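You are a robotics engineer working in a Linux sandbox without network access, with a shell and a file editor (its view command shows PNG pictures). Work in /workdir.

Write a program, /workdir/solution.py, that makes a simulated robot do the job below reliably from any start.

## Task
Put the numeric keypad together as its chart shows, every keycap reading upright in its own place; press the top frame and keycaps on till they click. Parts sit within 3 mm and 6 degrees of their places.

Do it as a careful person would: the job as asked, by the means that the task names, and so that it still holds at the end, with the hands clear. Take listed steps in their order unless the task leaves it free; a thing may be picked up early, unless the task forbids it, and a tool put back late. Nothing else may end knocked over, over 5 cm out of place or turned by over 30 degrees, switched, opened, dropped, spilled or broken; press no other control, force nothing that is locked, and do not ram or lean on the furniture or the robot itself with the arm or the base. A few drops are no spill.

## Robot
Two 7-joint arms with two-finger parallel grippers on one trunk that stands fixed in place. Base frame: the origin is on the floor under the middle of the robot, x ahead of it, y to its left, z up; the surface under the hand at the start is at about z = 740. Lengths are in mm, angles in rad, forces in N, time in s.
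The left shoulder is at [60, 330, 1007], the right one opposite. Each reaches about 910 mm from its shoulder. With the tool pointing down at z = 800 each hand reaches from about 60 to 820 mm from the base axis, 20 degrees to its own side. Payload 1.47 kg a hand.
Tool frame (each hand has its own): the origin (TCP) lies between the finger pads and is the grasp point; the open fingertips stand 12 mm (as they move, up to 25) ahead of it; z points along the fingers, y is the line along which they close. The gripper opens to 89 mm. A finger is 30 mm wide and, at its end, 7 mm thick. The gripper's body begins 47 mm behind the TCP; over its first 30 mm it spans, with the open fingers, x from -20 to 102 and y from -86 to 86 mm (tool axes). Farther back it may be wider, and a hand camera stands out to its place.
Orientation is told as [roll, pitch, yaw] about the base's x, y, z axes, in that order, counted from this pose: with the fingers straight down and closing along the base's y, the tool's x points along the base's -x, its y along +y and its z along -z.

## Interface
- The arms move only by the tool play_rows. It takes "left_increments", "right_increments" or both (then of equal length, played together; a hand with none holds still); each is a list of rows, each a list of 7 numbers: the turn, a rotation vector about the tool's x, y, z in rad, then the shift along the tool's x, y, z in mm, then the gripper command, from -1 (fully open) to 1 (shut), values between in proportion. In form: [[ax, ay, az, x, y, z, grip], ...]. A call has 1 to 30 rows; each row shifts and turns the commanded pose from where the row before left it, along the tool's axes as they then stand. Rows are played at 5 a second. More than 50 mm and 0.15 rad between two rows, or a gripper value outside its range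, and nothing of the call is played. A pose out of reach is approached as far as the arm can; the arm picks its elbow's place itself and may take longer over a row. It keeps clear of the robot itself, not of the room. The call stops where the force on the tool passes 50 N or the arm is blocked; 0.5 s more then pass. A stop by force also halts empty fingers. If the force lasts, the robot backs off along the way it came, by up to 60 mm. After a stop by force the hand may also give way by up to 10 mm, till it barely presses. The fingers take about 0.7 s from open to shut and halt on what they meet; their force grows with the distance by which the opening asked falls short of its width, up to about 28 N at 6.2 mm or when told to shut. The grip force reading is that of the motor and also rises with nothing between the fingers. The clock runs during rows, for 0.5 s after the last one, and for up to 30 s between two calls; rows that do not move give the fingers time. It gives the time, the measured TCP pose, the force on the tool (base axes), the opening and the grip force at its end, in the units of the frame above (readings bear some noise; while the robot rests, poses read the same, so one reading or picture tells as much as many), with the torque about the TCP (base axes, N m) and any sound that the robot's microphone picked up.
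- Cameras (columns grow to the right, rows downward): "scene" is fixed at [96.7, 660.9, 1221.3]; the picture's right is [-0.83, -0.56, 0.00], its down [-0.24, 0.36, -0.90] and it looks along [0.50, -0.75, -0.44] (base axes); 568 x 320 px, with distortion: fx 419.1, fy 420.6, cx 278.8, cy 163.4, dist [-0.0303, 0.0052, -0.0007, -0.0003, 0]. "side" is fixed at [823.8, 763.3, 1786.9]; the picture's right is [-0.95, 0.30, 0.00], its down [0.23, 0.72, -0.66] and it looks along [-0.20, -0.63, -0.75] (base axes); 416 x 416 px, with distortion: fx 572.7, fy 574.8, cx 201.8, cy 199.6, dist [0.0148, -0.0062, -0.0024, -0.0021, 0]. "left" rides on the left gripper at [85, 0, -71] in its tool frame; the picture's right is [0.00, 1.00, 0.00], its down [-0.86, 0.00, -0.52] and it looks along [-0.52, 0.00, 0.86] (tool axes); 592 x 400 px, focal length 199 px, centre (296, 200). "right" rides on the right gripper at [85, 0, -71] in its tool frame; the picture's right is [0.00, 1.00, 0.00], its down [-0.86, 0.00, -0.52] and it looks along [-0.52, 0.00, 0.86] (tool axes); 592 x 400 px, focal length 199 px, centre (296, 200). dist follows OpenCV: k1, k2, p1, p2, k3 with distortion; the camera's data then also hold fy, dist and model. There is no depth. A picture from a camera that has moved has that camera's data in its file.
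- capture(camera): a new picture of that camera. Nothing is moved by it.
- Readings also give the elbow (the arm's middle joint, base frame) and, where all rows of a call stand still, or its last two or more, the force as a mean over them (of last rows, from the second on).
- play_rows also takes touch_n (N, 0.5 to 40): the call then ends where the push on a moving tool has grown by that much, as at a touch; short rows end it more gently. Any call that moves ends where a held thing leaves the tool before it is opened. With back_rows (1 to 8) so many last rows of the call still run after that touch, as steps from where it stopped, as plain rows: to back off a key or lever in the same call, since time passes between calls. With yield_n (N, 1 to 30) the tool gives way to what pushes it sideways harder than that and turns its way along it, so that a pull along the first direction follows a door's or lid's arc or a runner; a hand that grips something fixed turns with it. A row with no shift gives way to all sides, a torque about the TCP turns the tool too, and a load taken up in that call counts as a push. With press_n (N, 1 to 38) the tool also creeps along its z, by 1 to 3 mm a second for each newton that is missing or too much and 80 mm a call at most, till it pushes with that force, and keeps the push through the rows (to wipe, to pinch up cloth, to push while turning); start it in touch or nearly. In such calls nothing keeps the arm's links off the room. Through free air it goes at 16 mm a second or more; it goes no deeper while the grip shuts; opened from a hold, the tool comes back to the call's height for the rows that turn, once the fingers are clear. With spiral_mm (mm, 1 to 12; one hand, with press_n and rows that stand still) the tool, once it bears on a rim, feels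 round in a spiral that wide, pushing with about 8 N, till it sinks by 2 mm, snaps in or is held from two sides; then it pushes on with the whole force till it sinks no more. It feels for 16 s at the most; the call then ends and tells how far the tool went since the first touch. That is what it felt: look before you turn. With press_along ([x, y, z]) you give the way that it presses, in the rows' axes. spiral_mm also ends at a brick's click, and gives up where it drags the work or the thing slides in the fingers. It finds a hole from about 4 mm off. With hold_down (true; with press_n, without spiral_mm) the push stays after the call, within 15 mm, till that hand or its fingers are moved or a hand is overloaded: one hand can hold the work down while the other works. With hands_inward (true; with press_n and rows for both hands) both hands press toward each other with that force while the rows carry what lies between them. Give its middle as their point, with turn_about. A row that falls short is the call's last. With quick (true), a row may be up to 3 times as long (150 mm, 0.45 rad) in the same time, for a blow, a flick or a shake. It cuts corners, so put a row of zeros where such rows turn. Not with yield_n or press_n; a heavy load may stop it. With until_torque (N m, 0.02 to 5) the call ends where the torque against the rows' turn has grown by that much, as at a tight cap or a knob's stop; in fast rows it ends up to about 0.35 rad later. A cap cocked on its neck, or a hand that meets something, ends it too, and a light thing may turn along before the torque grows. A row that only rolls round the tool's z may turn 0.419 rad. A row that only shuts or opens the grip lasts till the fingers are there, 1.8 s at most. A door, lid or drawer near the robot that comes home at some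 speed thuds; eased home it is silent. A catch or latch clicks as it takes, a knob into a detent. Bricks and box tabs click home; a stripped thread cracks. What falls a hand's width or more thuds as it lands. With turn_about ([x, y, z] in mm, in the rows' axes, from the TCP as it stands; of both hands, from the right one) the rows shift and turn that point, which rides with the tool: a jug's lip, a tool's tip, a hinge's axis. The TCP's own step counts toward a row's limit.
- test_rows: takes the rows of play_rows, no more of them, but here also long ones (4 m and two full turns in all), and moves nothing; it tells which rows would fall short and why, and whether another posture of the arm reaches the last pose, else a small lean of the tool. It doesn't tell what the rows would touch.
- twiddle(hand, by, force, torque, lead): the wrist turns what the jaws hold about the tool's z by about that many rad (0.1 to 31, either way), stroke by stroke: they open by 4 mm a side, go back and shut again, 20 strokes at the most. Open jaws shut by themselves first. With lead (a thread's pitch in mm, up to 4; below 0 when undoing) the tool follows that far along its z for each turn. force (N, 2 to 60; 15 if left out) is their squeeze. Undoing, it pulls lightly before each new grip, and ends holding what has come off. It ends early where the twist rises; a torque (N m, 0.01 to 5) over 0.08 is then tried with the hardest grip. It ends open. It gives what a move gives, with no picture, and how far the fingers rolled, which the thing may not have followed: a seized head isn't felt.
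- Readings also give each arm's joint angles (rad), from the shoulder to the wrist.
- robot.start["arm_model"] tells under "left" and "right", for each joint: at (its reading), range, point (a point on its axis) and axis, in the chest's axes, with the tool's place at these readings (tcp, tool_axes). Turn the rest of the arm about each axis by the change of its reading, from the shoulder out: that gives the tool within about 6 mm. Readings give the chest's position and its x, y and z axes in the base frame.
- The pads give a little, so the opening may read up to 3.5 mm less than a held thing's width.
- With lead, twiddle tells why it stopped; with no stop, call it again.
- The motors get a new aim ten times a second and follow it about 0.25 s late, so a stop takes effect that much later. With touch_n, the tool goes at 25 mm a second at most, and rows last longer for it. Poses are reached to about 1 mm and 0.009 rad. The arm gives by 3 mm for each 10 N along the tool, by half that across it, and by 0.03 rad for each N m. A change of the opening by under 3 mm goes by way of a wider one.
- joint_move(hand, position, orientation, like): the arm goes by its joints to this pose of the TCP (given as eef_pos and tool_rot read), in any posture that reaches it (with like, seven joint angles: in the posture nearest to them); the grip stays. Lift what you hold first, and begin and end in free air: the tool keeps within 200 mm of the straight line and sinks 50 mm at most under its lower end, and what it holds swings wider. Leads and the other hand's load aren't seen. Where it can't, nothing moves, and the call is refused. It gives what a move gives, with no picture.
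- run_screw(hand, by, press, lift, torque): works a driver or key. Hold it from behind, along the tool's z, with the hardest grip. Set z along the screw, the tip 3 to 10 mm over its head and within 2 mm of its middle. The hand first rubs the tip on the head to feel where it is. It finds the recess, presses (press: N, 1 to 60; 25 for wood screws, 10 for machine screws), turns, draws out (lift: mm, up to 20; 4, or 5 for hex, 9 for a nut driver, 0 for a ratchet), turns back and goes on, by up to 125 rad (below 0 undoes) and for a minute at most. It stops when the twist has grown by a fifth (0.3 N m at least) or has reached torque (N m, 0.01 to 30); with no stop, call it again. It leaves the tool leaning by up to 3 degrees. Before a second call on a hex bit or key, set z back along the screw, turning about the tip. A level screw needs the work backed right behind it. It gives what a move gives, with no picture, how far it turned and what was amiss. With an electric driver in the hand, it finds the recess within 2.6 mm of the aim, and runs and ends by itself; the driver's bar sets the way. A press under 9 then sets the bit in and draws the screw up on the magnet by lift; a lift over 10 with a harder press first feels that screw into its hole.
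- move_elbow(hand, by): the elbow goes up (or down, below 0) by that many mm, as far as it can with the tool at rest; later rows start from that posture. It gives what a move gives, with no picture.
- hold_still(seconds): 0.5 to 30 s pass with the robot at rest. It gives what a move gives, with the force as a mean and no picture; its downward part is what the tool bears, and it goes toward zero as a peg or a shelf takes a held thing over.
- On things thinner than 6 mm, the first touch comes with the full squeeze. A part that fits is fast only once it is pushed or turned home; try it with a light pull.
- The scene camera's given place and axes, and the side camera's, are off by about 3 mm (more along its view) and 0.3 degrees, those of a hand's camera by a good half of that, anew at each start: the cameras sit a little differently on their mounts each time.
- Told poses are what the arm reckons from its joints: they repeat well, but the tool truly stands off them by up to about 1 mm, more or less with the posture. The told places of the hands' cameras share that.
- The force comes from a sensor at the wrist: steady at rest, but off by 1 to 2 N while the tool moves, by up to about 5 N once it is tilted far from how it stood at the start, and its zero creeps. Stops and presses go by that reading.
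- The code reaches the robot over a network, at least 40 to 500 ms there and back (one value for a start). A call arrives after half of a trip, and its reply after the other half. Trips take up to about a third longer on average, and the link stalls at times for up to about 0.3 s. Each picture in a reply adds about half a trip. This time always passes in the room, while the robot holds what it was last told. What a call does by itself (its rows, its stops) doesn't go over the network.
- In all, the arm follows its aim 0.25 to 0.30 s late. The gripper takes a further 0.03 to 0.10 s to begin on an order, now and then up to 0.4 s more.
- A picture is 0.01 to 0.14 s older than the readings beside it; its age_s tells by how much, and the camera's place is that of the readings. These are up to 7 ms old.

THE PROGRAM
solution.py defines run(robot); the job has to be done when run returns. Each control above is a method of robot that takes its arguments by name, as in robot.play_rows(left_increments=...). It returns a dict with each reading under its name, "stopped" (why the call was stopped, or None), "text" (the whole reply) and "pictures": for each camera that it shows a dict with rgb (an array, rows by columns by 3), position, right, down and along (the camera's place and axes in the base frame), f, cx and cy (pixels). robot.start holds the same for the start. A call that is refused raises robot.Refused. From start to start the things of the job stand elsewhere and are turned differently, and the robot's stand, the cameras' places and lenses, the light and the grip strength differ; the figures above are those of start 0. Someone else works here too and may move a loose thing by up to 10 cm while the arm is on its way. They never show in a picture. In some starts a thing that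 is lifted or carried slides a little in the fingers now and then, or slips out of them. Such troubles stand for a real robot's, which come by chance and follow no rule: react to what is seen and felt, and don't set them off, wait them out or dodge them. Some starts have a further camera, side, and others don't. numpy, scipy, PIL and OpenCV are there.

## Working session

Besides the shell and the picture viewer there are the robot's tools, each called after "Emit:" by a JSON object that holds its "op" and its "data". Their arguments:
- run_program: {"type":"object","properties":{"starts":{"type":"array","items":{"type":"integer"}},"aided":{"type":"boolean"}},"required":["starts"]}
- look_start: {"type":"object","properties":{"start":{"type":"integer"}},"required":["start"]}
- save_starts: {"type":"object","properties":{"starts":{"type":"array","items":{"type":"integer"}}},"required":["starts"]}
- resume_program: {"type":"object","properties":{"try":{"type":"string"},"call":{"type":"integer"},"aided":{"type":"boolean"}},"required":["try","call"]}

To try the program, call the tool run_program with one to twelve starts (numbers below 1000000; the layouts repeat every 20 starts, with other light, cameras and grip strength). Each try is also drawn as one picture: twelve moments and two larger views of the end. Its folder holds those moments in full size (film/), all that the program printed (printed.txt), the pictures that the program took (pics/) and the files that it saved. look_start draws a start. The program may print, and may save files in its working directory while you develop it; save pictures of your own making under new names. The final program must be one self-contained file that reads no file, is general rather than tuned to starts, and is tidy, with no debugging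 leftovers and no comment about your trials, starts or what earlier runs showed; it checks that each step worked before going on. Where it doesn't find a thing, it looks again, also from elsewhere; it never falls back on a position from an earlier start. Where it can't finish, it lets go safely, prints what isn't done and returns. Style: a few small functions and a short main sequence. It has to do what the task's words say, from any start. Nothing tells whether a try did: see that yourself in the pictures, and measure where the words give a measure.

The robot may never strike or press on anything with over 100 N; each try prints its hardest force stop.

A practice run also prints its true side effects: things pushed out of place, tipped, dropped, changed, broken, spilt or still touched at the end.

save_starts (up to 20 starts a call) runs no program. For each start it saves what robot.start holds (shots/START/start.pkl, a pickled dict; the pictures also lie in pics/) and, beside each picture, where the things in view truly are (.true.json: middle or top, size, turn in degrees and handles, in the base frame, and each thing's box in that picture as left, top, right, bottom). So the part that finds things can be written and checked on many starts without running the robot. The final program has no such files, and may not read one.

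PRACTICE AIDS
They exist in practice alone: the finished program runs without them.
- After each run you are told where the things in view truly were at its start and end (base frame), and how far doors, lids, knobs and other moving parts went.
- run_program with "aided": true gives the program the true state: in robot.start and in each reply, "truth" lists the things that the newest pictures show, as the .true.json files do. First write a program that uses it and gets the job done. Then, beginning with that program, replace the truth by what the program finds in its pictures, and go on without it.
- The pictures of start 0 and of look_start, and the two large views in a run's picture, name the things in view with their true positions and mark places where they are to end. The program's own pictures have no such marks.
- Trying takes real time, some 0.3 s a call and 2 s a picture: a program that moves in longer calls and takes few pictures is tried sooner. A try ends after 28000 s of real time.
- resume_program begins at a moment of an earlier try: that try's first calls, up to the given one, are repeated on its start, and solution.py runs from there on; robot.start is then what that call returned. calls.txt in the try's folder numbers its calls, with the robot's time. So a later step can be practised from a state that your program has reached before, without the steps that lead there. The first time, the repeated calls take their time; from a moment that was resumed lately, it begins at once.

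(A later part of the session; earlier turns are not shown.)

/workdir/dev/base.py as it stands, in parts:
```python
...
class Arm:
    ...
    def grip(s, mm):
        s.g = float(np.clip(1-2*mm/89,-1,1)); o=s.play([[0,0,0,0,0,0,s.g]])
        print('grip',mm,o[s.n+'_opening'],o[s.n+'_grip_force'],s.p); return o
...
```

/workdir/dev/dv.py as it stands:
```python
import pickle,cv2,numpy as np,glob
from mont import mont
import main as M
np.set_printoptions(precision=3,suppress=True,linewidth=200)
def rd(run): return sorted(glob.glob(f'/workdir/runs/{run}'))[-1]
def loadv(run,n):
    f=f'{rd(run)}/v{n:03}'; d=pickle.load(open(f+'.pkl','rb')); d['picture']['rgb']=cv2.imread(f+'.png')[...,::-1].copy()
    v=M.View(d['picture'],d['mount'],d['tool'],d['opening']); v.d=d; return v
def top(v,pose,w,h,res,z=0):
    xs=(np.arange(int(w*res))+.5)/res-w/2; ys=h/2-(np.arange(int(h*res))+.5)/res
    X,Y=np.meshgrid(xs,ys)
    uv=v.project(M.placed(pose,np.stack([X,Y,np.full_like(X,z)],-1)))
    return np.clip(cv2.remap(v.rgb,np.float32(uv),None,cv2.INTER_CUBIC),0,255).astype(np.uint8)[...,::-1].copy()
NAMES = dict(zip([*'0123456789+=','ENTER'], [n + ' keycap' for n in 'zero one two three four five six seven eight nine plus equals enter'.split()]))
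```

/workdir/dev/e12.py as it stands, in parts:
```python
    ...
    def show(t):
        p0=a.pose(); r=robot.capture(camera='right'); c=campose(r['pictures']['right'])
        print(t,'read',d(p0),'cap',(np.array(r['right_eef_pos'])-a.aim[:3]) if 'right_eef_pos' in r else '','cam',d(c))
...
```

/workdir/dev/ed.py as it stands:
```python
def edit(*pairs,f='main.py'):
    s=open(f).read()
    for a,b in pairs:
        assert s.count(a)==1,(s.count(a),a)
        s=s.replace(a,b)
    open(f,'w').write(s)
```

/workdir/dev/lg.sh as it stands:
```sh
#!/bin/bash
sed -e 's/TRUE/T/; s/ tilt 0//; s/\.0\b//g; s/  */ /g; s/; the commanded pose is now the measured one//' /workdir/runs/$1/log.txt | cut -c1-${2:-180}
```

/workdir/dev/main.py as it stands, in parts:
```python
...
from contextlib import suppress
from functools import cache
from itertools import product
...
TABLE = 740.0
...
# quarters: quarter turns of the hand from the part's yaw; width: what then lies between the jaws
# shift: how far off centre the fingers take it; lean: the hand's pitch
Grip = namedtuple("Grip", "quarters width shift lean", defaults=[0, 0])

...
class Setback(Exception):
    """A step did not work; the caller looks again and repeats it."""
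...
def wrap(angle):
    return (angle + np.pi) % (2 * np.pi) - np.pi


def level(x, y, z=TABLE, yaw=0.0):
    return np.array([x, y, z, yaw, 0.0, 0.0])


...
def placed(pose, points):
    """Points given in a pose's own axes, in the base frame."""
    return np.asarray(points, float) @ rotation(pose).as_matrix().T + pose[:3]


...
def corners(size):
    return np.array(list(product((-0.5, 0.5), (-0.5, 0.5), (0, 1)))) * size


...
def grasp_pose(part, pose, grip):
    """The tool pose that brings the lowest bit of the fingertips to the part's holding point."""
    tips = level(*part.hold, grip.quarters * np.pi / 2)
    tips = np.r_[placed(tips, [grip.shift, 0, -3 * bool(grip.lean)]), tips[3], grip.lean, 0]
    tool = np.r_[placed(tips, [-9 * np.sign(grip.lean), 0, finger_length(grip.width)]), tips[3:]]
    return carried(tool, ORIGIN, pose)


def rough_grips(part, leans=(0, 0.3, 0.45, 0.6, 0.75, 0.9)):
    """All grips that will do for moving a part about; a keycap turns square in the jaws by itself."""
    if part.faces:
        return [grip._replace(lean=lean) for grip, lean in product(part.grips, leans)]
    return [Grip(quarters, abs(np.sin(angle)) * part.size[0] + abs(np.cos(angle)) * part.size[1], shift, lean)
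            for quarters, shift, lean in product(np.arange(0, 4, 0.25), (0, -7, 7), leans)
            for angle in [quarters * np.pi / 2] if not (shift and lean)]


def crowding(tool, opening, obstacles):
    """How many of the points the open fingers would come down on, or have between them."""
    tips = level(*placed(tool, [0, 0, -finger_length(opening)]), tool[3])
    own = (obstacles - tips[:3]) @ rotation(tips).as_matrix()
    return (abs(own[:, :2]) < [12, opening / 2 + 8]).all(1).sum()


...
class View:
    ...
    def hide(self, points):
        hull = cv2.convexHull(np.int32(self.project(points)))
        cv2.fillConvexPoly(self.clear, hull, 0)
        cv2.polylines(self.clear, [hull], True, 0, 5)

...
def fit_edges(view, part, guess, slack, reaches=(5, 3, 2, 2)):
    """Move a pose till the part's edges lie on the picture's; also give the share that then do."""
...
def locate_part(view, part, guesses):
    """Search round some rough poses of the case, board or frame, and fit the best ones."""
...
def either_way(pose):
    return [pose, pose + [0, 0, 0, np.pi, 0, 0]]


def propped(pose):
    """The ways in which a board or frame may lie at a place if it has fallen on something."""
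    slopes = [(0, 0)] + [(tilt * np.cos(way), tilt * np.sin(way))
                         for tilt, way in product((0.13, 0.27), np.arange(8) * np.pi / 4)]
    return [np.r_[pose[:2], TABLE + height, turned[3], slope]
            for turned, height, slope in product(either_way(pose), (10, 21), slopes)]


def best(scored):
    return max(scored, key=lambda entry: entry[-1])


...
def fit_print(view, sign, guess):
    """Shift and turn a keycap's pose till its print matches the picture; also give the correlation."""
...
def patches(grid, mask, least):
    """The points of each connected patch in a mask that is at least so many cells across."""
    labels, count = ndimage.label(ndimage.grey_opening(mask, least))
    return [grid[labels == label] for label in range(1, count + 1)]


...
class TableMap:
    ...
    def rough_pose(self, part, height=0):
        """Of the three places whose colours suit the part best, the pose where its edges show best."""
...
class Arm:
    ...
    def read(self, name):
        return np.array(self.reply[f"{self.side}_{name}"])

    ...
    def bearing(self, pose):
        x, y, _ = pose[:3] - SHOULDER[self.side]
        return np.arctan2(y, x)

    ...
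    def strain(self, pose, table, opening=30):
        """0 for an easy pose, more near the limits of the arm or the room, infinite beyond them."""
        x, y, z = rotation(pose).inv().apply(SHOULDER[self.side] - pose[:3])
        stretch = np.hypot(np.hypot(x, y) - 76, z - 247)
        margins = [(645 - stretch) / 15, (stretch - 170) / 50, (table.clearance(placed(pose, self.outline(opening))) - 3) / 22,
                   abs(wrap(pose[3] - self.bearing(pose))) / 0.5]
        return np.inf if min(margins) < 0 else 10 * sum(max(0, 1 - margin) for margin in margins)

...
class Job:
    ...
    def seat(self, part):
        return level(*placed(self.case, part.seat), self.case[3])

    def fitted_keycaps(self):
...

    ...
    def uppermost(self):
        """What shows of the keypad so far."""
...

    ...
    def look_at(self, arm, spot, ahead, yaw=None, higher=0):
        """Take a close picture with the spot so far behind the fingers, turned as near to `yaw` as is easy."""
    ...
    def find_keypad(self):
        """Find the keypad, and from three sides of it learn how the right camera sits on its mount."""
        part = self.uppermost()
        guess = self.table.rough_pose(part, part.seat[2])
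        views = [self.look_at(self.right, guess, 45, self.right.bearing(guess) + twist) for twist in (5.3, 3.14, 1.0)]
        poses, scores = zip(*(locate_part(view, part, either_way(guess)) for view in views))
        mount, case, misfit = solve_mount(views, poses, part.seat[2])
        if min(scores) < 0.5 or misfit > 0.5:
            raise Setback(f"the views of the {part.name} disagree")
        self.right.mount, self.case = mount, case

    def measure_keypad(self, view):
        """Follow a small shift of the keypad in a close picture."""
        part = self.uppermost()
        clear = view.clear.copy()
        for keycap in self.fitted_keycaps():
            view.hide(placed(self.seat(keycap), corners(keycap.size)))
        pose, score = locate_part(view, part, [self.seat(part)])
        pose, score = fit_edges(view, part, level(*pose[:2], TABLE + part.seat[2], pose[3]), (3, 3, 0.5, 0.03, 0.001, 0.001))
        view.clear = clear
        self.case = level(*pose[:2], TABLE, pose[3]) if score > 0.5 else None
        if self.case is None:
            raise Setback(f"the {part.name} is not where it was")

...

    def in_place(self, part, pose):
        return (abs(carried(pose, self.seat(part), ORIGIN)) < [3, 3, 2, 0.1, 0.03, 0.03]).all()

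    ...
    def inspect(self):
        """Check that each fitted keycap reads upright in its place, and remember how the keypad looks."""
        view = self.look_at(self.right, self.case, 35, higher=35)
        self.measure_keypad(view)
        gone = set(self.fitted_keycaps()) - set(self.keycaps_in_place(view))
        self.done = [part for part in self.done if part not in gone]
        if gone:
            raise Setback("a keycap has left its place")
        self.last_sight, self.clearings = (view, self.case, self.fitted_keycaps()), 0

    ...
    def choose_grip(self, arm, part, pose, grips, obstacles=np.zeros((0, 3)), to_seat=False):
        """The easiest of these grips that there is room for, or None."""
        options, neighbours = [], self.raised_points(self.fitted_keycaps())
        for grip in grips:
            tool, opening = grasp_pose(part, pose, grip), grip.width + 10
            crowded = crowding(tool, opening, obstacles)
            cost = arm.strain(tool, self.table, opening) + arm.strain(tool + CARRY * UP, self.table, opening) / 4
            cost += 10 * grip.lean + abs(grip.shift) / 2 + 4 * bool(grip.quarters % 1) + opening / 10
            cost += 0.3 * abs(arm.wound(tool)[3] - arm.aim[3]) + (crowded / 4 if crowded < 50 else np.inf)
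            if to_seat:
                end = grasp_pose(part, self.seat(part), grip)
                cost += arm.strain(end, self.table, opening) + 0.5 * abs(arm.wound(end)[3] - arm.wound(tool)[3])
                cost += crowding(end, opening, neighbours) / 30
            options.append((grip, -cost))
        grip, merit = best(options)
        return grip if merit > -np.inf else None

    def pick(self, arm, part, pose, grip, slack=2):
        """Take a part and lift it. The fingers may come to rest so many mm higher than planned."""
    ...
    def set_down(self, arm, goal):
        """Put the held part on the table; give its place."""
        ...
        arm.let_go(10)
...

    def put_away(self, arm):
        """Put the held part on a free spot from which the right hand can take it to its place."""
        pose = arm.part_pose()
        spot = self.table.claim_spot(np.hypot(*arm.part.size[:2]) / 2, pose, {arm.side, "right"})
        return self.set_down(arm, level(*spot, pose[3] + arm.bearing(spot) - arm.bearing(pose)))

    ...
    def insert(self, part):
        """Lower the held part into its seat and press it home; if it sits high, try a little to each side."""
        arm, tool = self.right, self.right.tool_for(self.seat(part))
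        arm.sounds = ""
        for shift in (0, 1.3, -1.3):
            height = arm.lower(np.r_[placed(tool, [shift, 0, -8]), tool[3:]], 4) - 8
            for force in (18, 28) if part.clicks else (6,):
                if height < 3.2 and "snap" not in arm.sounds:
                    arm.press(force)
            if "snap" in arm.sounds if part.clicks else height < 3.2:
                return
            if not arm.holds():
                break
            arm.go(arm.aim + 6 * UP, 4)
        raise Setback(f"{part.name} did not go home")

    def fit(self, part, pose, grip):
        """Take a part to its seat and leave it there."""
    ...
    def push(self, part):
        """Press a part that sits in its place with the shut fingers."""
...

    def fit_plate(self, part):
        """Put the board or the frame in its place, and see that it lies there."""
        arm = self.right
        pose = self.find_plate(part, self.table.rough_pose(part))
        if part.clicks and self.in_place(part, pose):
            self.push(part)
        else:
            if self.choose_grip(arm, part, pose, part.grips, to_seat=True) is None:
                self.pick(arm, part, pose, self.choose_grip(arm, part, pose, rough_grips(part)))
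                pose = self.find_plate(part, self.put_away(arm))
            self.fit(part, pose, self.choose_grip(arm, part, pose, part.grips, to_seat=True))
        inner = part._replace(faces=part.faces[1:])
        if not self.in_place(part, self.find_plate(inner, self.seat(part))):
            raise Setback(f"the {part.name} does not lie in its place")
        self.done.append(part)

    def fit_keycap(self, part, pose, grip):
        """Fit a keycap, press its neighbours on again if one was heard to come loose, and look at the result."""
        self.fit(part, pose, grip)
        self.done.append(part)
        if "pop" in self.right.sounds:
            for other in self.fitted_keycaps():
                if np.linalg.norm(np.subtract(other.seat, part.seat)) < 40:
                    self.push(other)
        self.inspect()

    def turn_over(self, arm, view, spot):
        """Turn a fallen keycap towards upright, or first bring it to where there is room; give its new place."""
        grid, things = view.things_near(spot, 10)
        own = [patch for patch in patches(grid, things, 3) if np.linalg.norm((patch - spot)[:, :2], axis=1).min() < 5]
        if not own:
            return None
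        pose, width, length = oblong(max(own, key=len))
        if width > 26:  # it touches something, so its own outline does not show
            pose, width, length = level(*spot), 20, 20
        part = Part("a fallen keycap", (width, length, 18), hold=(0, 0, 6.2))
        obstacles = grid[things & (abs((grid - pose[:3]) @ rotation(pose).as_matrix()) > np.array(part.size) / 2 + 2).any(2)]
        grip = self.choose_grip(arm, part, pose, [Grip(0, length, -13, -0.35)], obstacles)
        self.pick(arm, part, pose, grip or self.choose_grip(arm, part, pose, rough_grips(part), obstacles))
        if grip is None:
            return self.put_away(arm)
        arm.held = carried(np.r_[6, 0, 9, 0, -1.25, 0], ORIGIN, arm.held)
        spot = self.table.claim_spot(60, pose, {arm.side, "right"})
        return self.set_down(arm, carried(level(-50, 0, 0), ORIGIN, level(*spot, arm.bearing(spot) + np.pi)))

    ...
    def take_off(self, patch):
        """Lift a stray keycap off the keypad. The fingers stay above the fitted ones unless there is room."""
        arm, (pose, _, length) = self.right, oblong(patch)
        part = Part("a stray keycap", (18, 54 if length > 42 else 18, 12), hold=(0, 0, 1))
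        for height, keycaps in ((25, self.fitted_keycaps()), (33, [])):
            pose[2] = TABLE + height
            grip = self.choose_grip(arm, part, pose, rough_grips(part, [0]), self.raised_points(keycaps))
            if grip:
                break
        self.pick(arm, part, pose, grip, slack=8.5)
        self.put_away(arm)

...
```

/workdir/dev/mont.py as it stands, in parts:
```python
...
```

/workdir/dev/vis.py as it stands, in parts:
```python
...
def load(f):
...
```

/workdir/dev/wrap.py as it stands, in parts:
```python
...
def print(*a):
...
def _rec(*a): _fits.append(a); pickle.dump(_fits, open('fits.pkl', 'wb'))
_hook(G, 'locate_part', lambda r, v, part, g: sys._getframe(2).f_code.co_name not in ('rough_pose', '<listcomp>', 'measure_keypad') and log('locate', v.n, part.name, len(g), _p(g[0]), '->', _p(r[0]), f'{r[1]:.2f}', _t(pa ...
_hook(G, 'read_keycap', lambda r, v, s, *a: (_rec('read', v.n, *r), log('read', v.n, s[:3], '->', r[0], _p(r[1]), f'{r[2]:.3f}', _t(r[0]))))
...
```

View /tmp/m.png

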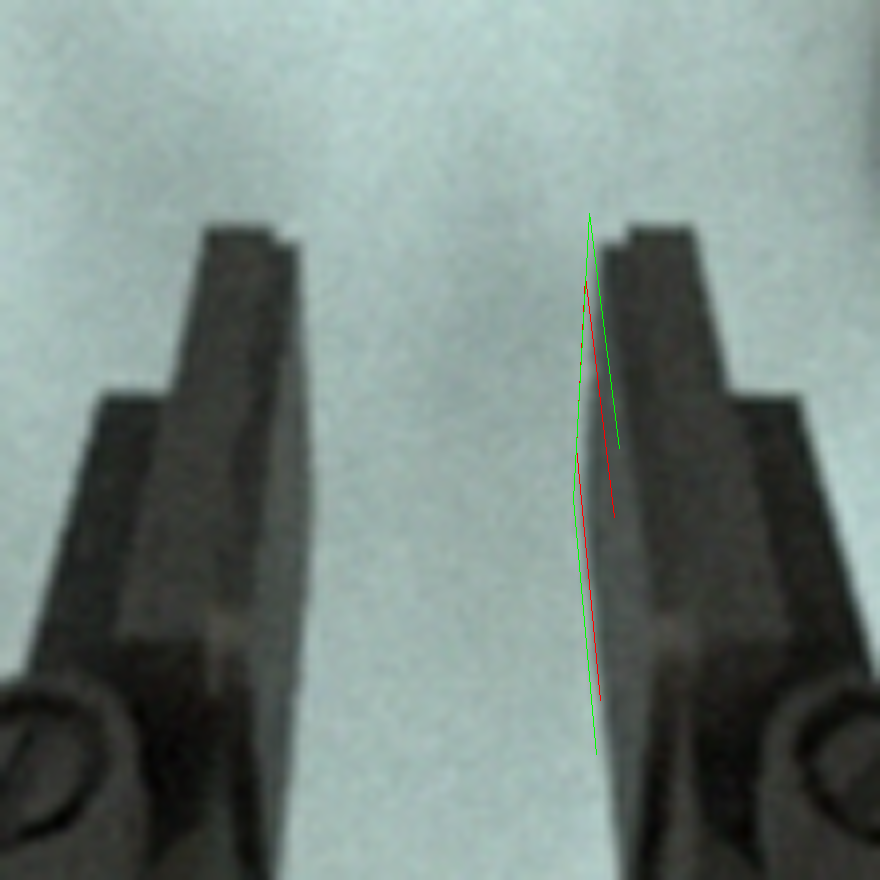

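```bash
cd /workdir/dev; python3 - <<'E'
from ed import edit
s=open('main.py').read()
def between(a,b): 
    i=s.index(a); return s[i:s.index(b,i)]
edit(
('''# shift: how far off centre the fingers take it; lean: the hand's pitch
Grip = namedtuple("Grip", "quarters width shift lean", defaults=[0, 0])''','''# shift, deeper: how far beside and under the holding point the fingers take it; lean: the hand's pitch
Grip = namedtuple("Grip", "quarters width shift deeper lean", defaults=[0, 0, 0])'''),
('[grip.shift, 0, -3 * bool(grip.lean)]','[grip.shift, 0, -grip.deeper]'),
('-9 * np.sign(grip.lean)','-14 * np.sign(grip.lean)'),
(between('def rough_grips','def crowding'),'''def rough_grips(part, leans=(0.3, 0.45, 0.6, 0.75, 0.9)):
    """All grips that will do for moving a part about; a keycap turns square in the jaws by itself."""
    if part.faces:
        return [grip._replace(lean=lean) for grip, lean in product(part.grips, (0, *leans))]
    stances = [(0, 0, 0), (-10, 0, 0), (10, 0, 0)] + [(9 - 8 * lean, 3.5, lean) for lean in leans]
    return [Grip(quarters, abs(np.sin(angle)) * part.size[0] + abs(np.cos(angle)) * part.size[1], *stance)
            for quarters, stance in product(np.arange(0, 4, 0.25), stances) for angle in [quarters * np.pi / 2]]


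'''),
('[12, opening / 2 + 8]','[16, opening / 2 + 8]'),
('Grip(0, length, -13, -0.35)','Grip(0, length, -20, 3.5, -0.35)'),
('rough_grips(part, [0])','rough_grips(part, ())'),
('abs(grip.shift) / 2 +','abs(grip.shift) / 3 +'),
)
E
cat main.py wrap.py > ../solution.py; python3 -m pyflakes main.py 2>/dev/null
```

```text
(no output)
```

Emit:
{"op": "run_program", "data": {"starts": [0,4,6], "aided": true}}

```text
start 0: the program ran to its end; ended at 1086 s after 747 calls; force stops 0; side effects: none; picture: runs/015_start0/film.png
truly, at the start (base frame, mm): keypad case middle [572.0, -60.0, 749.0], turned -90.0 degrees; switch board middle [554.0, -229.0, 746.0], turned -114.0 degrees; top frame middle [659.0, -402.0, 750.0], turned 108.0 degrees; seven keycap middle [478.0, 57.0, 746.0], turned -103.0 degrees; eight keycap middle [677.0, 76.0, 746.0], turned -29.0 degrees; nine keycap middle [505.0, 244.0, 746.0], turned 69.0 degrees; four keycap middle [546.0, 148.0, 746.0], turned -2.0 degrees; five keycap middle [614.0, 185.0, 746.0], turned -23.0 degrees; six keycap middle [717.0, 7.0, 746.0], turned -80.0 degrees; one keycap middle [549.0, 76.0, 746.0], turned -32.0 degrees; two keycap middle [571.0, 35.0, 746.0], turned -84.0 degrees; three keycap middle [399.0, 190.0, 746.0], turned -178.0 degrees; zero keycap middle [663.0, 143.0, 746.0], turned -79.0 degrees; plus keycap middle [445.0, -28.0, 746.0], turned 2.0 degrees; equals keycap middle [747.0, 163.0, 746.0], turned -53.0 degrees; enter keycap middle [690.0, -161.0, 746.0], turned -153.0 degrees
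truly, at the end (base frame, mm): keypad case middle [573.0, -60.0, 749.0], turned -90.0 degrees; switch board middle [569.0, -60.0, 758.0], turned -90.0 degrees; top frame middle [573.0, -60.0, 765.0], turned -90.0 degrees; seven keycap middle [617.0, -33.0, 767.0], turned -90.0 degrees; eight keycap middle [617.0, -59.0, 767.0], turned -90.0 degrees; nine keycap middle [617.0, -85.0, 767.0], turned -90.0 degrees; four keycap middle [591.0, -34.0, 767.0], turned -90.0 degrees; five keycap middle [591.0, -60.0, 767.0], turned -90.0 degrees; six keycap middle [591.0, -86.0, 767.0], turned -90.0 degrees; one keycap middle [565.0, -34.0, 767.0], turned -90.0 degrees; two keycap middle [565.0, -60.0, 767.0], turned -90.0 degrees; three keycap middle [565.0, -86.0, 767.0], turned -90.0 degrees; zero keycap middle [539.0, -34.0, 767.0], turned -90.0 degrees; plus keycap middle [539.0, -60.0, 767.0], turned -90.0 degrees; equals keycap middle [539.0, -86.0, 767.0], turned -90.0 degrees; enter keycap middle [513.0, -60.0, 767.0], turned -90.0 degrees
[146] setback: a keycap has left its place
[226] setback: stopped in row 8 (right hand): the held thing left the tool; the commanded pose is now the measured one
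[291] setback: a keycap has left its place
[325] setback: stopped in row 8 (right hand): the held thing left the tool; the commanded pose is now the measured one
[544] setback: a keycap has left its place
[747] the keypad is together

start 4: the program ran to its end; ended at 1667 s after 1245 calls; force stops 0; side effects: none; picture: runs/015_start4/film.png
truly, at the start (base frame, mm): keypad case middle [411.0, -314.0, 749.0], turned 83.0 degrees; switch board middle [667.0, -405.0, 746.0], turned 119.0 degrees; top frame middle [638.0, -587.0, 750.0], turned 61.0 degrees; seven keycap middle [753.0, -166.0, 746.0], turned -176.0 degrees; eight keycap middle [563.0, 52.0, 746.0], turned 140.0 degrees; nine keycap middle [493.0, -52.0, 746.0], turned 44.0 degrees; four keycap middle [688.0, 103.0, 746.0], turned -75.0 degrees; five keycap middle [663.0, -186.0, 746.0], turned -117.0 degrees; six keycap middle [712.0, -168.0, 746.0], turned 66.0 degrees; one keycap middle [475.0, -212.0, 746.0], turned 13.0 degrees; two keycap middle [608.0, -135.0, 746.0], turned -5.0 degrees; three keycap middle [737.0, -266.0, 746.0], turned 158.0 degrees; zero keycap middle [819.0, 21.0, 746.0], turned 37.0 degrees; plus keycap middle [474.0, -124.0, 746.0], turned -107.0 degrees; equals keycap middle [554.0, -165.0, 746.0], turned -142.0 degrees; enter keycap middle [675.0, -57.0, 746.0], turned 151.0 degrees
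truly, at the end (base frame, mm): keypad case middle [412.0, -314.0, 749.0], turned 83.0 degrees; switch board middle [416.0, -314.0, 758.0], turned 83.0 degrees; top frame middle [412.0, -314.0, 765.0], turned 83.0 degrees; seven keycap middle [365.0, -334.0, 767.0], turned 83.0 degrees; eight keycap middle [369.0, -308.0, 767.0], turned 83.0 degrees; nine keycap middle [340.0, -88.0, 746.0], turned 115.0 degrees; four keycap middle [391.0, -337.0, 767.0], turned 82.0 degrees; five keycap middle [394.0, -311.0, 767.0], turned 82.0 degrees; six keycap middle [398.0, -285.0, 767.0], turned 82.0 degrees; one keycap middle [417.0, -340.0, 767.0], turned 83.0 degrees; two keycap middle [420.0, -314.0, 767.0], turned 82.0 degrees; three keycap middle [424.0, -289.0, 767.0], turned 82.0 degrees; zero keycap middle [443.0, -343.0, 767.0], turned 82.0 degrees; plus keycap middle [446.0, -318.0, 767.0], turned 82.0 degrees; equals keycap middle [449.0, -292.0, 767.0], turned 83.0 degrees; enter keycap middle [472.0, -321.0, 767.0], turned 83.0 degrees
[46] setback: stopped in row 4 (right hand): the held thing left the tool; the commanded pose is now the measured one
[242] setback: stopped in row 9 (right hand): the held thing left the tool; the commanded pose is now the measured one
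[400] setback: 9 sits badly in the fingers
[412] setback: the fingers missed a stray keycap
[424] setback: the fingers missed a stray keycap
[436] setback: the fingers missed a stray keycap
[553] setback: stopped in row 15 (right hand): the held thing left the tool; the commanded pose is now the measured one
[589] setback: stopped in row 4 (right hand): the held thing left the tool; the commanded pose is now the measured one
[789] setback: the keypad is not where it was
[859] setback: the keypad is not where it was
[929] setback: the keypad is not where it was
[999] setback: the keypad is not where it was
[1033] setback: the views of the keypad disagree
[1097] setback: the keypad is not where it was
[1167] setback: the keypad is not where it was
[1236] setback: the keypad is not where it was
[1245] not done: 9

start 6: the program ran to its end; ended at 506 s after 361 calls; force stops 0; side effects: none; picture: runs/015_start6/film.png
truly, at the start (base frame, mm): keypad case middle [657.0, -144.0, 749.0], turned -76.0 degrees; switch board middle [491.0, -293.0, 746.0], turned -89.0 degrees; top frame middle [577.0, -507.0, 750.0], turned 36.0 degrees; seven keycap middle [394.0, 168.0, 746.0], turned 155.0 degrees; eight keycap middle [545.0, 242.0, 746.0], turned 162.0 degrees; nine keycap middle [734.0, 34.0, 746.0], turned -110.0 degrees; four keycap middle [649.0, 24.0, 746.0], turned 6.0 degrees; five keycap middle [526.0, -133.0, 746.0], turned -126.0 degrees; six keycap middle [484.0, -74.0, 746.0], turned -93.0 degrees; one keycap middle [634.0, -47.0, 746.0], turned -104.0 degrees; two keycap middle [378.0, -108.0, 746.0], turned -46.0 degrees; three keycap middle [513.0, 36.0, 746.0], turned -27.0 degrees; zero keycap middle [438.0, -102.0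, 746.0], turned 28.0 degrees; plus keycap middle [831.0, 136.0, 746.0], turned 75.0 degrees; equals keycap middle [598.0, 164.0, 746.0], turned -122.0 degrees; enter keycap middle [657.0, 88.0, 746.0], turned -168.0 degrees
truly, at the end (base frame, mm): keypad case middle [656.0, -145.0, 749.0], turned -76.0 degrees; switch board middle [652.0, -146.0, 758.0], turned -76.0 degrees; top frame middle [577.0, -507.0, 750.0], turned 36.0 degrees; seven keycap middle [394.0, 168.0, 746.0], turned 155.0 degrees; eight keycap middle [545.0, 242.0, 746.0], turned 162.0 degrees; nine keycap middle [734.0, 34.0, 746.0], turned -110.0 degrees; four keycap middle [649.0, 24.0, 746.0], turned 6.0 degrees; five keycap middle [526.0, -133.0, 746.0], turned -126.0 degrees; six keycap middle [484.0, -74.0, 746.0], turned -93.0 degrees; one keycap middle [634.0, -47.0, 746.0], turned -104.0 degrees; two keycap middle [378.0, -108.0, 746.0], turned -46.0 degrees; three keycap middle [513.0, 36.0, 746.0], turned -27.0 degrees; zero keycap middle [438.0, -102.0, 746.0], turned 28.0 degrees; plus keycap middle [831.0, 136.0, 746.0], turned 75.0 degrees; equals keycap middle [598.0, 164.0, 746.0], turned -122.0 degrees; enter keycap middle [657.0, 88.0, 746.0], turned -168.0 degrees
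[58] setback: the switch board does not lie in its place
[99] setback: switch board did not go home
[151] setback: switch board did not go home
[208] setback: the switch board does not lie in its place
[253] setback: switch board did not go home
[303] setback: switch board did not go home
[359] setback: the switch board does not lie in its place
[361] not done: switch board, top frame, 7, 8, 9, 4, 5, 6, 1, 2, 3, 0, +, =, ENTER
```

```bash
cd /workdir/dev; ./lg.sh 015_start6 150 | sed -n 6,36p; echo; ./lg.sh 015_start0 150 | grep -E "inplace.*:|oblong|MOVED|PRINT|pushed|fallen|stray" | cut -c1-150
```

```text
[34 52s] locate 8 switch board 2 (492.5,-296.1,740|-89.6,0,0) -> (491.2,-294,740.6|-89.5,-0.1,0) 0.96 T [491, -293, 746] -89
[41 66s] picked right switch board [ 3 66 0 0 0] tool (500.2,-293.8,803.6|-179.5,0,0.1) op 66 27.4 T [491, -293, 786] -89
[44 68s] edges 9 case (656.7,-145.6,739.9|-76.4,-0,0) off [-0.04 0. -0.1 ] [-0.01 -0. 0.01] 0.90
[47 71s] edges 10 switch board (651.3,-146.7,779.7|-76.3,-0.1,-0.1) off [-0.74 -0.32 -0.63] [ 0.1 -0.07 -0.09] 0.87
[47 71s] held 10 switch board (9.8,0.1,-23.6|90.1,-0.1,-0.1) op 66 case (656.7,-145.6,740|-76.4,0,0)
[50 75s] insert switch board h=0.1 op 66 seat (652.8,-146.5,752|-76.4,0,0) T [653, -146, 759] -76
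[51 78s] call right {'press_n': 6, 'yield_n': 2} (662.3,-143.1,775.7|-166.2,0.4,0.1) F [ 0.2 -0.5 5.4] [0.02 0.33] op 66 28.4 None 
[58 84s] locate 11 switch board 2 (652.8,-146.5,752|-76.4,0,0) -> (644.8,-148.1,752|103.7,-0,0.1) 1.00 T [653, -145, 758] -76
[58 84s] PRINT setback: the switch board does not lie in its place
[74 100s] survey 2 23
[77 108s] locate 16 switch board 2 (651.8,-150.7,740|-74.9,0,0) -> (645.3,-148.6,750|103.8,1.3,-1.1) 0.64 T [653, -145, 758] -76
[77 108s] locate 16 switch board 68 (651.8,-150.7,750|-74.9,0,0) -> (650.9,-143.6,756.9|-76.2,-0.1,-1.8) 0.60 T [653, -145, 758] -76
[84 128s] picked right switch board [ 1 66 0 0 0] tool (636,-150.3,812.8|-166.2,1.1,1.3) op 66 27.8 T [654, -146, 798] -76
[87 132s] edges 17 case (656.4,-144.9,739.9|-76.4,-0,0) off [ 0.03 0.2 -0.14] [-0. -0. 0.01] 0.72
[90 136s] edges 18 switch board (652.4,-146,782.1|-76.8,-1.1,0.5) off [-0.13 0.07 1.27] [-0.46 -1.11 0.46] 0.54
[90 136s] held 18 switch board (-9.1,0.1,-21.7|-90.5,-1.1,0.5) op 66 case (656.4,-144.9,740|-76.4,0,0)
[92 139s] insert switch board h=5.9 op 66 seat (652.6,-145.9,752|-76.4,0,0) T [645, -147, 764] 104 tilt 1
[95 142s] insert switch board h=6.4 op 66 seat (652.6,-145.9,752|-76.4,0,0) T [646, -148, 765] 104
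[98 145s] insert switch board h=6.6 op 66 seat (652.6,-145.9,752|-76.4,0,0) T [644, -148, 765] 104
[99 146s] PRINT setback: switch board did not go home
[106 157s] set_down right (430,-294,740|-88,0,0)
[123 175s] survey 3 20
[127 184s] locate 23 switch board 2 (420.7,-294.7,740|92.1,0,0) -> (421,-294.7,740.9|92.3,0.1,0) 0.89 T [421, -294, 746] 92
[134 196s] picked right switch board [ 1 66 0 0 0] tool (412,-295,803.9|-177.7,-0,0.1) op 66 27.8 T [421, -294, 787] 92
[137 201s] edges 24 case (657,-145.4,740.5|-76.5,-0,0) off [0.12 0.02 0.46] [-0.05 -0.01 0.03] 0.87
[141 206s] edges 25 switch board (655.3,-148,779|-79.6,-0.3,-0.1) off [ 0.5 0.57 -0.98] [-3.12 -0.26 -0.08] 0.76
[141 206s] held 25 switch board (-8.4,0.4,-24|-93.1,-0.3,-0.1) op 66 case (657,-145.4,740|-76.5,0,0)
[144 211s] insert switch board h=7.2 op 66 seat (653.2,-146.3,752|-76.5,0,0) T [654, -144, 765] -79 tilt 1
[147 214s] insert switch board h=7.9 op 66 seat (653.2,-146.3,752|-76.5,0,0) T [654, -144, 766] -78 tilt 1
[150 217s] insert switch board h=7.4 op 66 seat (653.2,-146.3,752|-76.5,0,0) T [653, -143, 765] -78 tilt 2
[151 218s] PRINT setback: switch board did not go home

[84 128s] inplace 16 0 +:0.67/2.6
[123 182s] inplace 23 1 +:0.75/4.2
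[146 214s] inplace 26 1 8:0.66/6 ENTER:0.77/0.7
[146 214s] PRINT setback: a keycap has left its place
[150 220s] inplace 27 2 ENTER:0.95/0.6
[153 223s] inplace 28 2 ENTER:0.95/0.6
[192 274s] inplace 35 2 ENTER:0.74/0.8
[215 306s] inplace 38 3 8:0.66/5.8 ENTER:0.74/0.8
[226 326s] PRINT setback: stopped in row 8 (right hand): the held thing left the tool
[232 333s] inplace 40 5 8:0.67/5.8 1:0.95/0.9 ENTER:0.83/0.9
[240 346s] pushed 1 T [565, -33, 767] -90
[248 357s] pushed ENTER T [513, -59, 767] -90
[252 361s] inplace 41 5 8:0.66/5.9 ENTER:0.85/1.1
[291 413s] inplace 48 5 ENTER:0.73/0.8
[291 413s] PRINT setback: a keycap has left its place
[295 416s] inplace 49 6 ENTER:0.82/0.6
[298 419s] inplace 50 6 ENTER:0.83/0.7
[325 459s] PRINT setback: stopped in row 8 (right hand): the held thing left the tool
[331 465s] inplace 56 6 ENTER:0.84/0.6
[339 478s] pushed ENTER T [513, -60, 767] -90
[343 481s] inplace 57 6 ENTER:0.84/0.7
[362 504s] oblong 62 (493.2,40.5,740|-143.1,0,0) (20, 20)
[369 517s] picked right a fallen keycap [ 0. 20. -20. 3.5 -0.35] tool (505.5,49.7,810.8|-143.1,-20.1,0) op 17.7 28.3 
[483 712s] oblong 69 (400.8,190.9,740|-123.7,0,0) (14.42220401763916, 19.691856384277344)
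[490 725s] picked right a fallen keycap [ 1. 14.42 0. 0. 0. ] tool (400.8,190.9,811.1|-33.7,0,0) op 11.9 27.8 
[544 801s] inplace 75 7 ENTER:0.73/0.9
[544 801s] PRINT setback: a keycap has left its place
[548 807s] inplace 76 8 ENTER:0.95/0.5
[551 809s] inplace 77 8 ENTER:0.95/0.5
[570 831s] oblong 82 (551.9,-233.5,740|-170.5,0,0) (14.631509780883789, 19.72787857055664)
[578 845s] picked right a fallen keycap [ 0. 19.73 -20. 3.5 -0.35] tool (567.1,-230.9,810.9|-170.5,-20.1,0) op 17.7 27.8 
[583 855s] MOVED three keycap [604, -401, 749] -8 -> [603, -401, 746] -8 0 hand (587.8,-398.9,771.9|172.9,51.6,0.2)
[610 895s] inplace 85 8 ENTER:0.69/0.7
[635 933s] inplace 88 9 ENTER:0.74/0.8
[658 966s] inplace 91 11 ENTER:0.95/1.1
[681 997s] inplace 94 12 ENTER:0.95/0.7
[712 1043s] inplace 98 12 ENTER:0.74/0.6
[716 1046s] inplace 99 13 ENTER:0.83/0.5
[724 1058s] pushed ENTER T [513, -60, 767] -90
[728 1062s] inplace 100 13 ENTER:0.83/0.7
[747 1086s] PRINT the keypad is together 
```

```bash
cd /workdir/dev; ./lg.sh 015_start4 140 | grep -E "inplace.*:|oblong|MOVED|PRINT|pushed|fallen|stray|keypad|locate.*board" | head -48
```

```text
[33 51s] locate 8 switch board 2 (665.9,-406.1,740|118.4,0,0) -> (666.6,-405.2,740.5|118.4,0.1,-0.1) 0.96 T [667, -405, 746] 119
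[46 73s] PRINT setback: stopped in row 4 (right hand): the held thing left the tool
[68 102s] locate 14 switch board 2 (372.4,-283.4,740|63.4,0,0) -> (364.4,-289,741.4|63.6,4.3,0.1) 0.14 T [375, -284, 764] 64
[68 102s] locate 14 switch board 68 (372.4,-283.4,750|63.4,0,0) -> (374.9,-283.9,758.5|63.5,0.1,-0.1) 0.89 T [375, -284, 764] 64
[92 139s] locate 17 switch board 2 (414.6,-315.2,752|82.4,0,0) -> (415,-314.9,752.2|82.6,0.6,0.1) 1.00 T [415, -315, 758] 83
[158 225s] inplace 29 1 +:0.76/2
[242 342s] MOVED seven keycap [753, -167, 785] -176 -> [684, -196, 746] 169 0 hand (551.8,-254.5,812.2|-139.3,0.1,0.4)
[242 342s] PRINT setback: stopped in row 9 (right hand): the held thing left the tool
[249 350s] inplace 40 4 9:0.66/1.6
[252 352s] inplace 41 4 9:0.66/1.6
[292 403s] inplace 48 5 +:0.74/2.3
[317 438s] inplace 51 6 +:0.77/2.1
[340 467s] inplace 54 7 +:0.65/2.8
[387 528s] inplace 60 9 9:0.65/1.6
[400 546s] edges 62 keypad (411,-314.2,754.9|82.1,0,-0) off [-0.02 0.01 -0.14] [-0.03 0. -0.02] 0.69
[400 546s] PRINT setback: 9 sits badly in the fingers
[406 553s] oblong 63 (394.3,-261.2,740|-97.9,0,0) (4.000027656555176, 13.000020980834961)
[412 561s] PRINT setback: the fingers missed a stray keycap
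[418 566s] inplace 64 9 9:0.65/1.5
[418 566s] oblong 64 (394.4,-261.2,740|82.1,0,0) (4.000026226043701, 13.000021934509277)
[424 575s] PRINT setback: the fingers missed a stray keycap
[430 580s] oblong 65 (394.6,-261.3,740|-97.9,0,0) (4.000024318695068, 13.00002670288086)
[436 589s] PRINT setback: the fingers missed a stray keycap
[442 594s] inplace 66 9 9:0.65/1.6
[445 596s] inplace 67 9 9:0.65/1.5
[465 621s] oblong 72 (390,-266.9,740|-90,0,0) (57, 100)
[472 631s] picked right a fallen keycap [ 3. 20. -10. 0. 0.] tool (390,-235.4,811|-90,0,0) op 17.9 20.8 
[502 670s] inplace 75 10 9:0.66/5.1
[545 735s] oblong 79 (383.3,-140.8,740|14,0,0) (19.645383834838867, 19.645383834838867)
[551 747s] MOVED eight keycap [563, 52, 746] 140 -> [368, -309, 767] 83 0 hand (369.8,-144,772.3|14,-20.4,0.2)
[551 747s] MOVED four keycap [688, 103, 746] -75 -> [454, 93, 746] -86 0 hand (369.8,-144,772.3|14,-20.4,0.2)
[551 747s] MOVED zero keycap [819, 21, 746] 37 -> [580, -59, 746] 22 0 hand (369.8,-144,772.3|14,-20.4,0.2)
[552 748s] picked right a fallen keycap [ 0. 19.65 -20. 3.5 -0.35] tool (368.4,-144.5,810.9|14,-20.1,0) op 17.7 20.9 
[553 752s] MOVED nine keycap [382, -141, 786] -76 -> [464, -126, 746] 129 180 hand (545.1,-176.6,811.9|-91.3,21.5,0.3)
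[553 752s] PRINT setback: stopped in row 15 (right hand): the held thing left the tool
[559 759s] inplace 80 10 9:0.65/4.8
[589 797s] PRINT setback: stopped in row 4 (right hand): the held thing left the tool
[595 803s] inplace 87 10 9:0.66/4.8
[599 806s] inplace 88 10 9:0.66/5
[618 826s] oblong 93 (464,-126.4,740|128.7,0,0) (19.365541458129883, 19.67789077758789)
[627 842s] picked right a fallen keycap [ 0. 19.68 -20. 3.5 -0.35] tool (473.6,-138.4,810.9|128.7,-20.1,0) op 17.7 21.4 
[670 910s] pushed 1 T [416, -340, 767] 83
[678 920s] pushed 5 T [394, -311, 767] 82
[686 930s] pushed 7 T [365, -334, 767] 83
[694 941s] pushed 2 T [420, -315, 767] 82
[702 951s] pushed 8 T [369, -308, 767] 83
[710 962s] pushed 4 T [391, -337, 767] 82
[748 1010s] oblong 100 (687.8,-195.8,740|-168.7,0,0) (13.924245834350586, 19.415496826171875)
```

```bash
cd /workdir/dev; ./lg.sh 015_start4 160 | grep -E "keypad|pop|mount" | sed -n 2,14p; python3 -c "
import pickle; d=pickle.load(open('../shots/0/start.pkl','rb'))['arm_model']['right']; print([j['range'] for j in d['joints']] if isinstance(d,dict) and 'joints' in d else d)"; python3 mont.py 3 0.9 ../runs/015_start0/v0{26,41,27}.png ../runs/015_start4/v{103,112,062}.png
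```

```text
[400 546s] edges 62 keypad (411,-314.2,754.9|82.1,0,-0) off [-0.02 0.01 -0.14] [-0.03 0. -0.02] 0.69
[660 896s] call right {'touch_n': 2} (390.6,-338.9,789.4|172.3,-0.2,-1.8) F [ 0. -1.3 1.8] [0.11 0.07] op 17.7 21.2 touch {'heard': 'pop'}
[789 1075s] edges 103 keypad (411.8,-314.2,755|82.6,0,0) off [-0.17 -0.05 -0.03] [-0. 0.01 0.02] 0.47
[789 1075s] PRINT setback: the keypad is not where it was
[823 1120s] locate 108 keypad 2 (413.3,-313.1,755|82.8,0,0) -> (411.6,-313.7,754.7|82.5,0.3,-0.1) 0.78 
[823 1120s] locate 109 keypad 2 (413.3,-313.1,755|82.8,0,0) -> (411.7,-314,754.9|82.5,-0.1,-0.1) 0.55 
[823 1120s] locate 110 keypad 2 (413.3,-313.1,755|82.8,0,0) -> (411.5,-314.1,754.9|82.5,-0.2,0) 0.67 
[823 1120s] mount [-0.03 0.74 -1.81] [-1.48 -0.58 -0.35] (411.6,-314,740|82.5,0,0) 0.15
[859 1164s] edges 118 keypad (411.5,-314.2,755|82.5,0,-0) off [-0.1 -0.07 0.02] [-0.01 0.01 -0. ] 0.44
[859 1164s] PRINT setback: the keypad is not where it was
[893 1210s] locate 123 keypad 2 (412.1,-313.4,755|82.4,0,0) -> (411.7,-314,755.1|82.6,0.3,-0.1) 0.82 
[893 1210s] locate 124 keypad 2 (412.1,-313.4,755|82.4,0,0) -> (411.3,-314.2,755.1|82.6,0,-0.1) 0.55 
[893 1210s] locate 125 keypad 2 (412.1,-313.4,755|82.4,0,0) -> (411.6,-314,755.2|82.5,-0.2,0.1) 0.66 
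{'at': [0.8484, -0.30857, -0.1946, 2.06717, -0.06004, 1.37916, -2.46737], 'range': [[-3.05433, 3.05433], [-2.02458, 2.05949], [-3.05433, 3.05433], [-0.05236, 3.15905], [-3.05433, 3.05433], [-1.65806, 3.10669], [-3.05433, 3.05433]], 'point': [[60.0, -330.0, 0.0], [60.0, -330.0, 0.0], [1.2, -396.8, 279.2], [41.2, -366.7, 294.8], [318.3, -151.1, 305.1], [318.3, -151.1, 305.1], [377.6, -103.8, 208.0]], 'axis': [[0.0, 0.0, 1.0], [-0.7503, 0.6611, 0.0], [-0.2008, -0.2279, 0.9528], [-0.6143, 0.7869, 0.0587], [0.7667, 0.6128, -0.1917], [-0.6244, 0.7811, -0.0001], [-0.0009, -0.0008, -1.0]], 'slides': [False, False, False, False, False, False, False], 'tcp': [377.4, -103.9, 58.2], 'tool_axes': [[-1.0, -0.0001, 0.0009], [-0.0001, 1.0, -0.0008], [-0.0009, -0.0008, -1.0]]}
```

View /tmp/m.png

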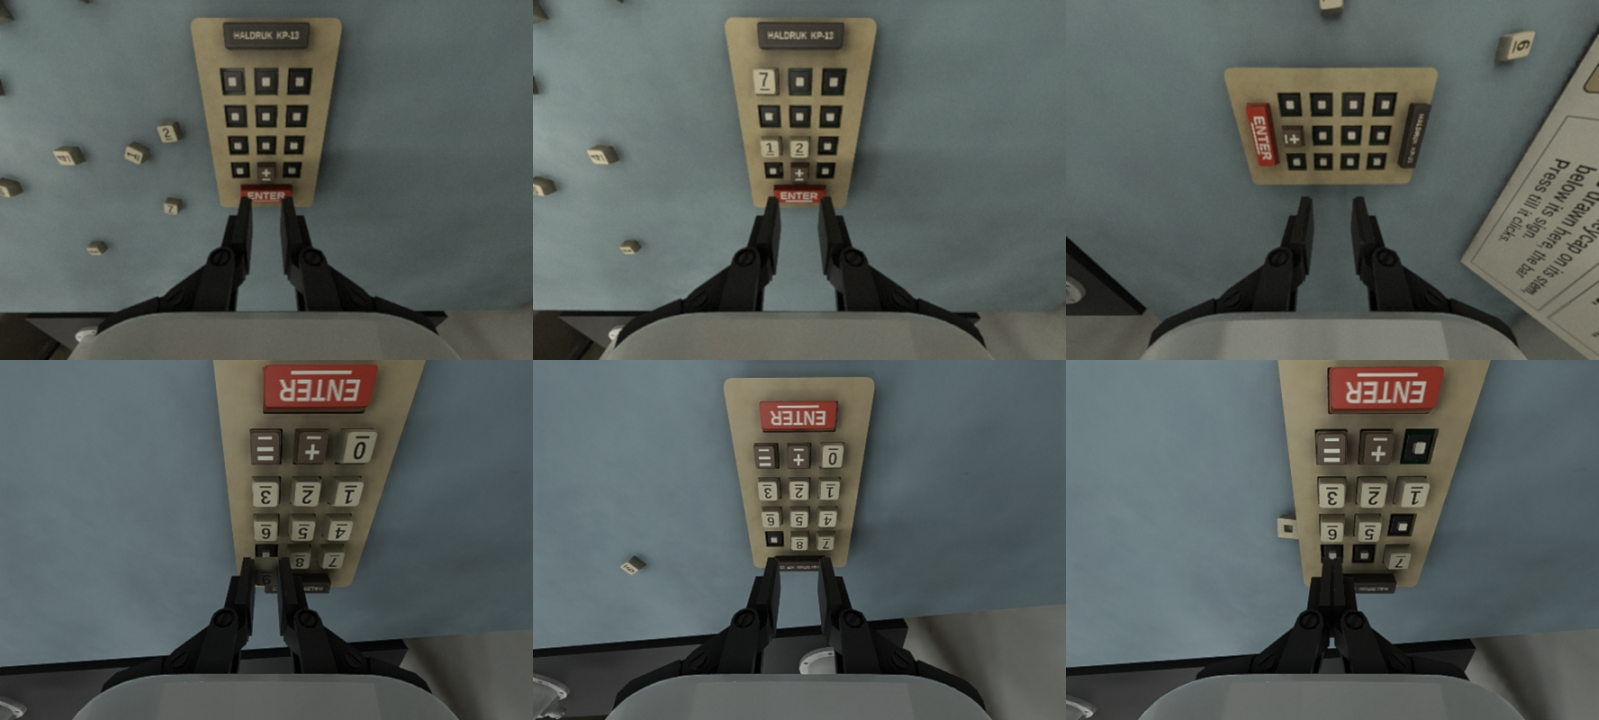

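```bash
cd /workdir/dev; python3 - <<'E'
from ed import edit
s=open('main.py').read()
def between(a,b): 
    i=s.index(a); return s[i:s.index(b,i)]
edit(
(between('    def measure_keypad','    def in_place'),'''    def keypad_by_prints(self, view):
        """The case's pose from the prints of the fitted keycaps, or None if too few of them show."""
        fits = [(part.seat, *fit_print(view, part.name, self.seat(part))) for part in self.fitted_keycaps()]
        pairs = np.array([(seat, pose[:3]) for seat, pose, score in fits if score > 0.88])
        if len(pairs) < 4:
            return None

        def errors(by):
            return np.r_[(placed(self.case + level(*by[:2], 0, by[2]), pairs[:, 0]) - pairs[:, 1]).ravel(), 60 * by[2]]
        x, y, turn = least_squares(errors, np.zeros(3)).x
        return self.case + level(x, y, 0, turn)

    def keypad_by_edges(self, view):
        """The case's pose from the edges of what is uppermost in it, or None if they do not show."""
        part, view = self.uppermost(), deepcopy(view)
        for keycap in self.fitted_keycaps():
            view.hide(placed(self.seat(keycap), corners(keycap.size)))
        pose, _ = locate_part(view, part, [self.seat(part)])
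        pose, score = fit_edges(view, part, level(*pose[:2], TABLE + part.seat[2], pose[3]), (3, 3, 0.5, 0.03, 1e-3, 1e-3))
        return level(*pose[:2], TABLE, pose[3]) if score > 0.5 else None

    def measure_keypad(self, view):
        """Follow a small shift of the keypad in a close picture."""
        case = self.keypad_by_prints(view)
        self.case = self.keypad_by_edges(view) if case is None else case
        if self.case is None:
            raise Setback("the keypad is not where it was")

    def find_plate(self, part, guess):
        """Measure the pose of the board or the frame from close by."""
        view = self.look_at(self.right, guess, 45)
        fits = [locate_part(view, part, either_way(guess))]
        if best(fits)[-1] < 0.75:
            fits.append(locate_part(view, part, propped(guess)))
        pose, score = best(fits)
        if score < 0.55:
            raise Setback(f"the {part.name} is not where it seemed to be")
        return pose

    def plate_in_place(self, part):
        """Whether the board's stems, or the frame's windows, show where they belong."""
        view = self.look_at(self.right, self.case, 50)
        pose, score = fit_edges(view, part._replace(faces=part.faces[1:]), self.seat(part), (5, 5, 5, 0.1, 0.1, 0.1))
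        return score > 0.6 and self.in_place(part, pose)

'''),
(between('    def fit_plate','    def fit_keycap('),'''    def fit_plate(self, part):
        """Put the board or the frame in its place, unless it has fallen there, and see that it lies there."""
        arm, guess = self.right, self.table.rough_pose(part)
        if np.linalg.norm((guess - self.case)[:2]) > 25 or not self.plate_in_place(part):
            pose = self.find_plate(part, guess)
            if self.choose_grip(arm, part, pose, part.grips, to_seat=True) is None:
                self.pick(arm, part, pose, self.choose_grip(arm, part, pose, rough_grips(part)))
                pose = self.find_plate(part, self.put_away(arm))
            self.fit(part, pose, self.choose_grip(arm, part, pose, part.grips, to_seat=True))
        elif part.clicks:
            self.push(part)
        if not self.plate_in_place(part):
            raise Setback(f"the {part.name} does not lie in its place")
        self.done.append(part)

'''),
('from functools import cache','from copy import deepcopy\nfrom functools import cache'),
('self.case, 35, higher=35','self.case, 50, higher=45'),
('min(scores) < 0.5 or','min(scores) < 0.4 or'),
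('ndimage.grey_opening(mask, least)','ndimage.grey_opening(mask, least, mode="constant")'),
('abs(wrap(pose[3] - self.bearing(pose))) / 0.5]','(abs(wrap(pose[3] - self.bearing(pose))) - 0.17) / 0.4]'),
('''        return self.set_down(arm, level(*spot, pose[3] + arm.bearing(spot) - arm.bearing(pose)))''',
'''        twist = np.pi + np.copysign(np.pi / 4, arm.aim[3] - arm.bearing(arm.aim) - np.pi)  # leaves every grip open
        return self.set_down(arm, level(*spot, pose[3] - arm.aim[3] + arm.bearing(spot) + twist))'''),
('(18, 28) if part.clicks','(11, 18, 28) if part.clicks'),
)
edit(("'measure_keypad')","'keypad_by_edges')"),f='wrap.py')
E
cat t7.py | head -20
```

```text
from dv import *; import time,sys
def old(f):
    d=pickle.load(open(f,'rb')); v=M.View(d['picture'],d['mount'],np.r_[d['tcp'],0],d['opening']); v.d=d; return v
b=M.best; sc=[]
def bb(x): r=b(x); sc.append(np.array([q[-1] for q in x])); return r
M.best=bb
for d in sorted(glob.glob('../runs/008*')):
    vs=[old(f'{d}/s{k}.pkl') for k in range(6)]; T=M.TableMap(vs)
    for part,t in zip((M.CASE,M.BOARD,M.FRAME),vs[0].d['truth']):
        t0=time.time();p=T.rough_pose(part); print(part.name,p[:2]-t['centre'][:2],round(np.degrees(M.wrap(p[3]-np.radians(t['yaw'])))),sc[-1],time.time()-t0)
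T=M.TableMap([loadv('009*',n) for n in (1,2,3,4)])
for part in (M.CASE,M.BOARD,M.FRAME): print(T.rough_pose(part),sc[-1])
T=M.TableMap([loadv('009*',n) for n in (12,13,14,15)])
for part in (M.CASE,M.FILLED_CASE,M.FRAME): print(T.rough_pose(part),sc[-1])
```

```bash
cd /workdir/dev; python3 -c "import main" && cat main.py wrap.py > ../solution.py
```

```text
(no output)
```

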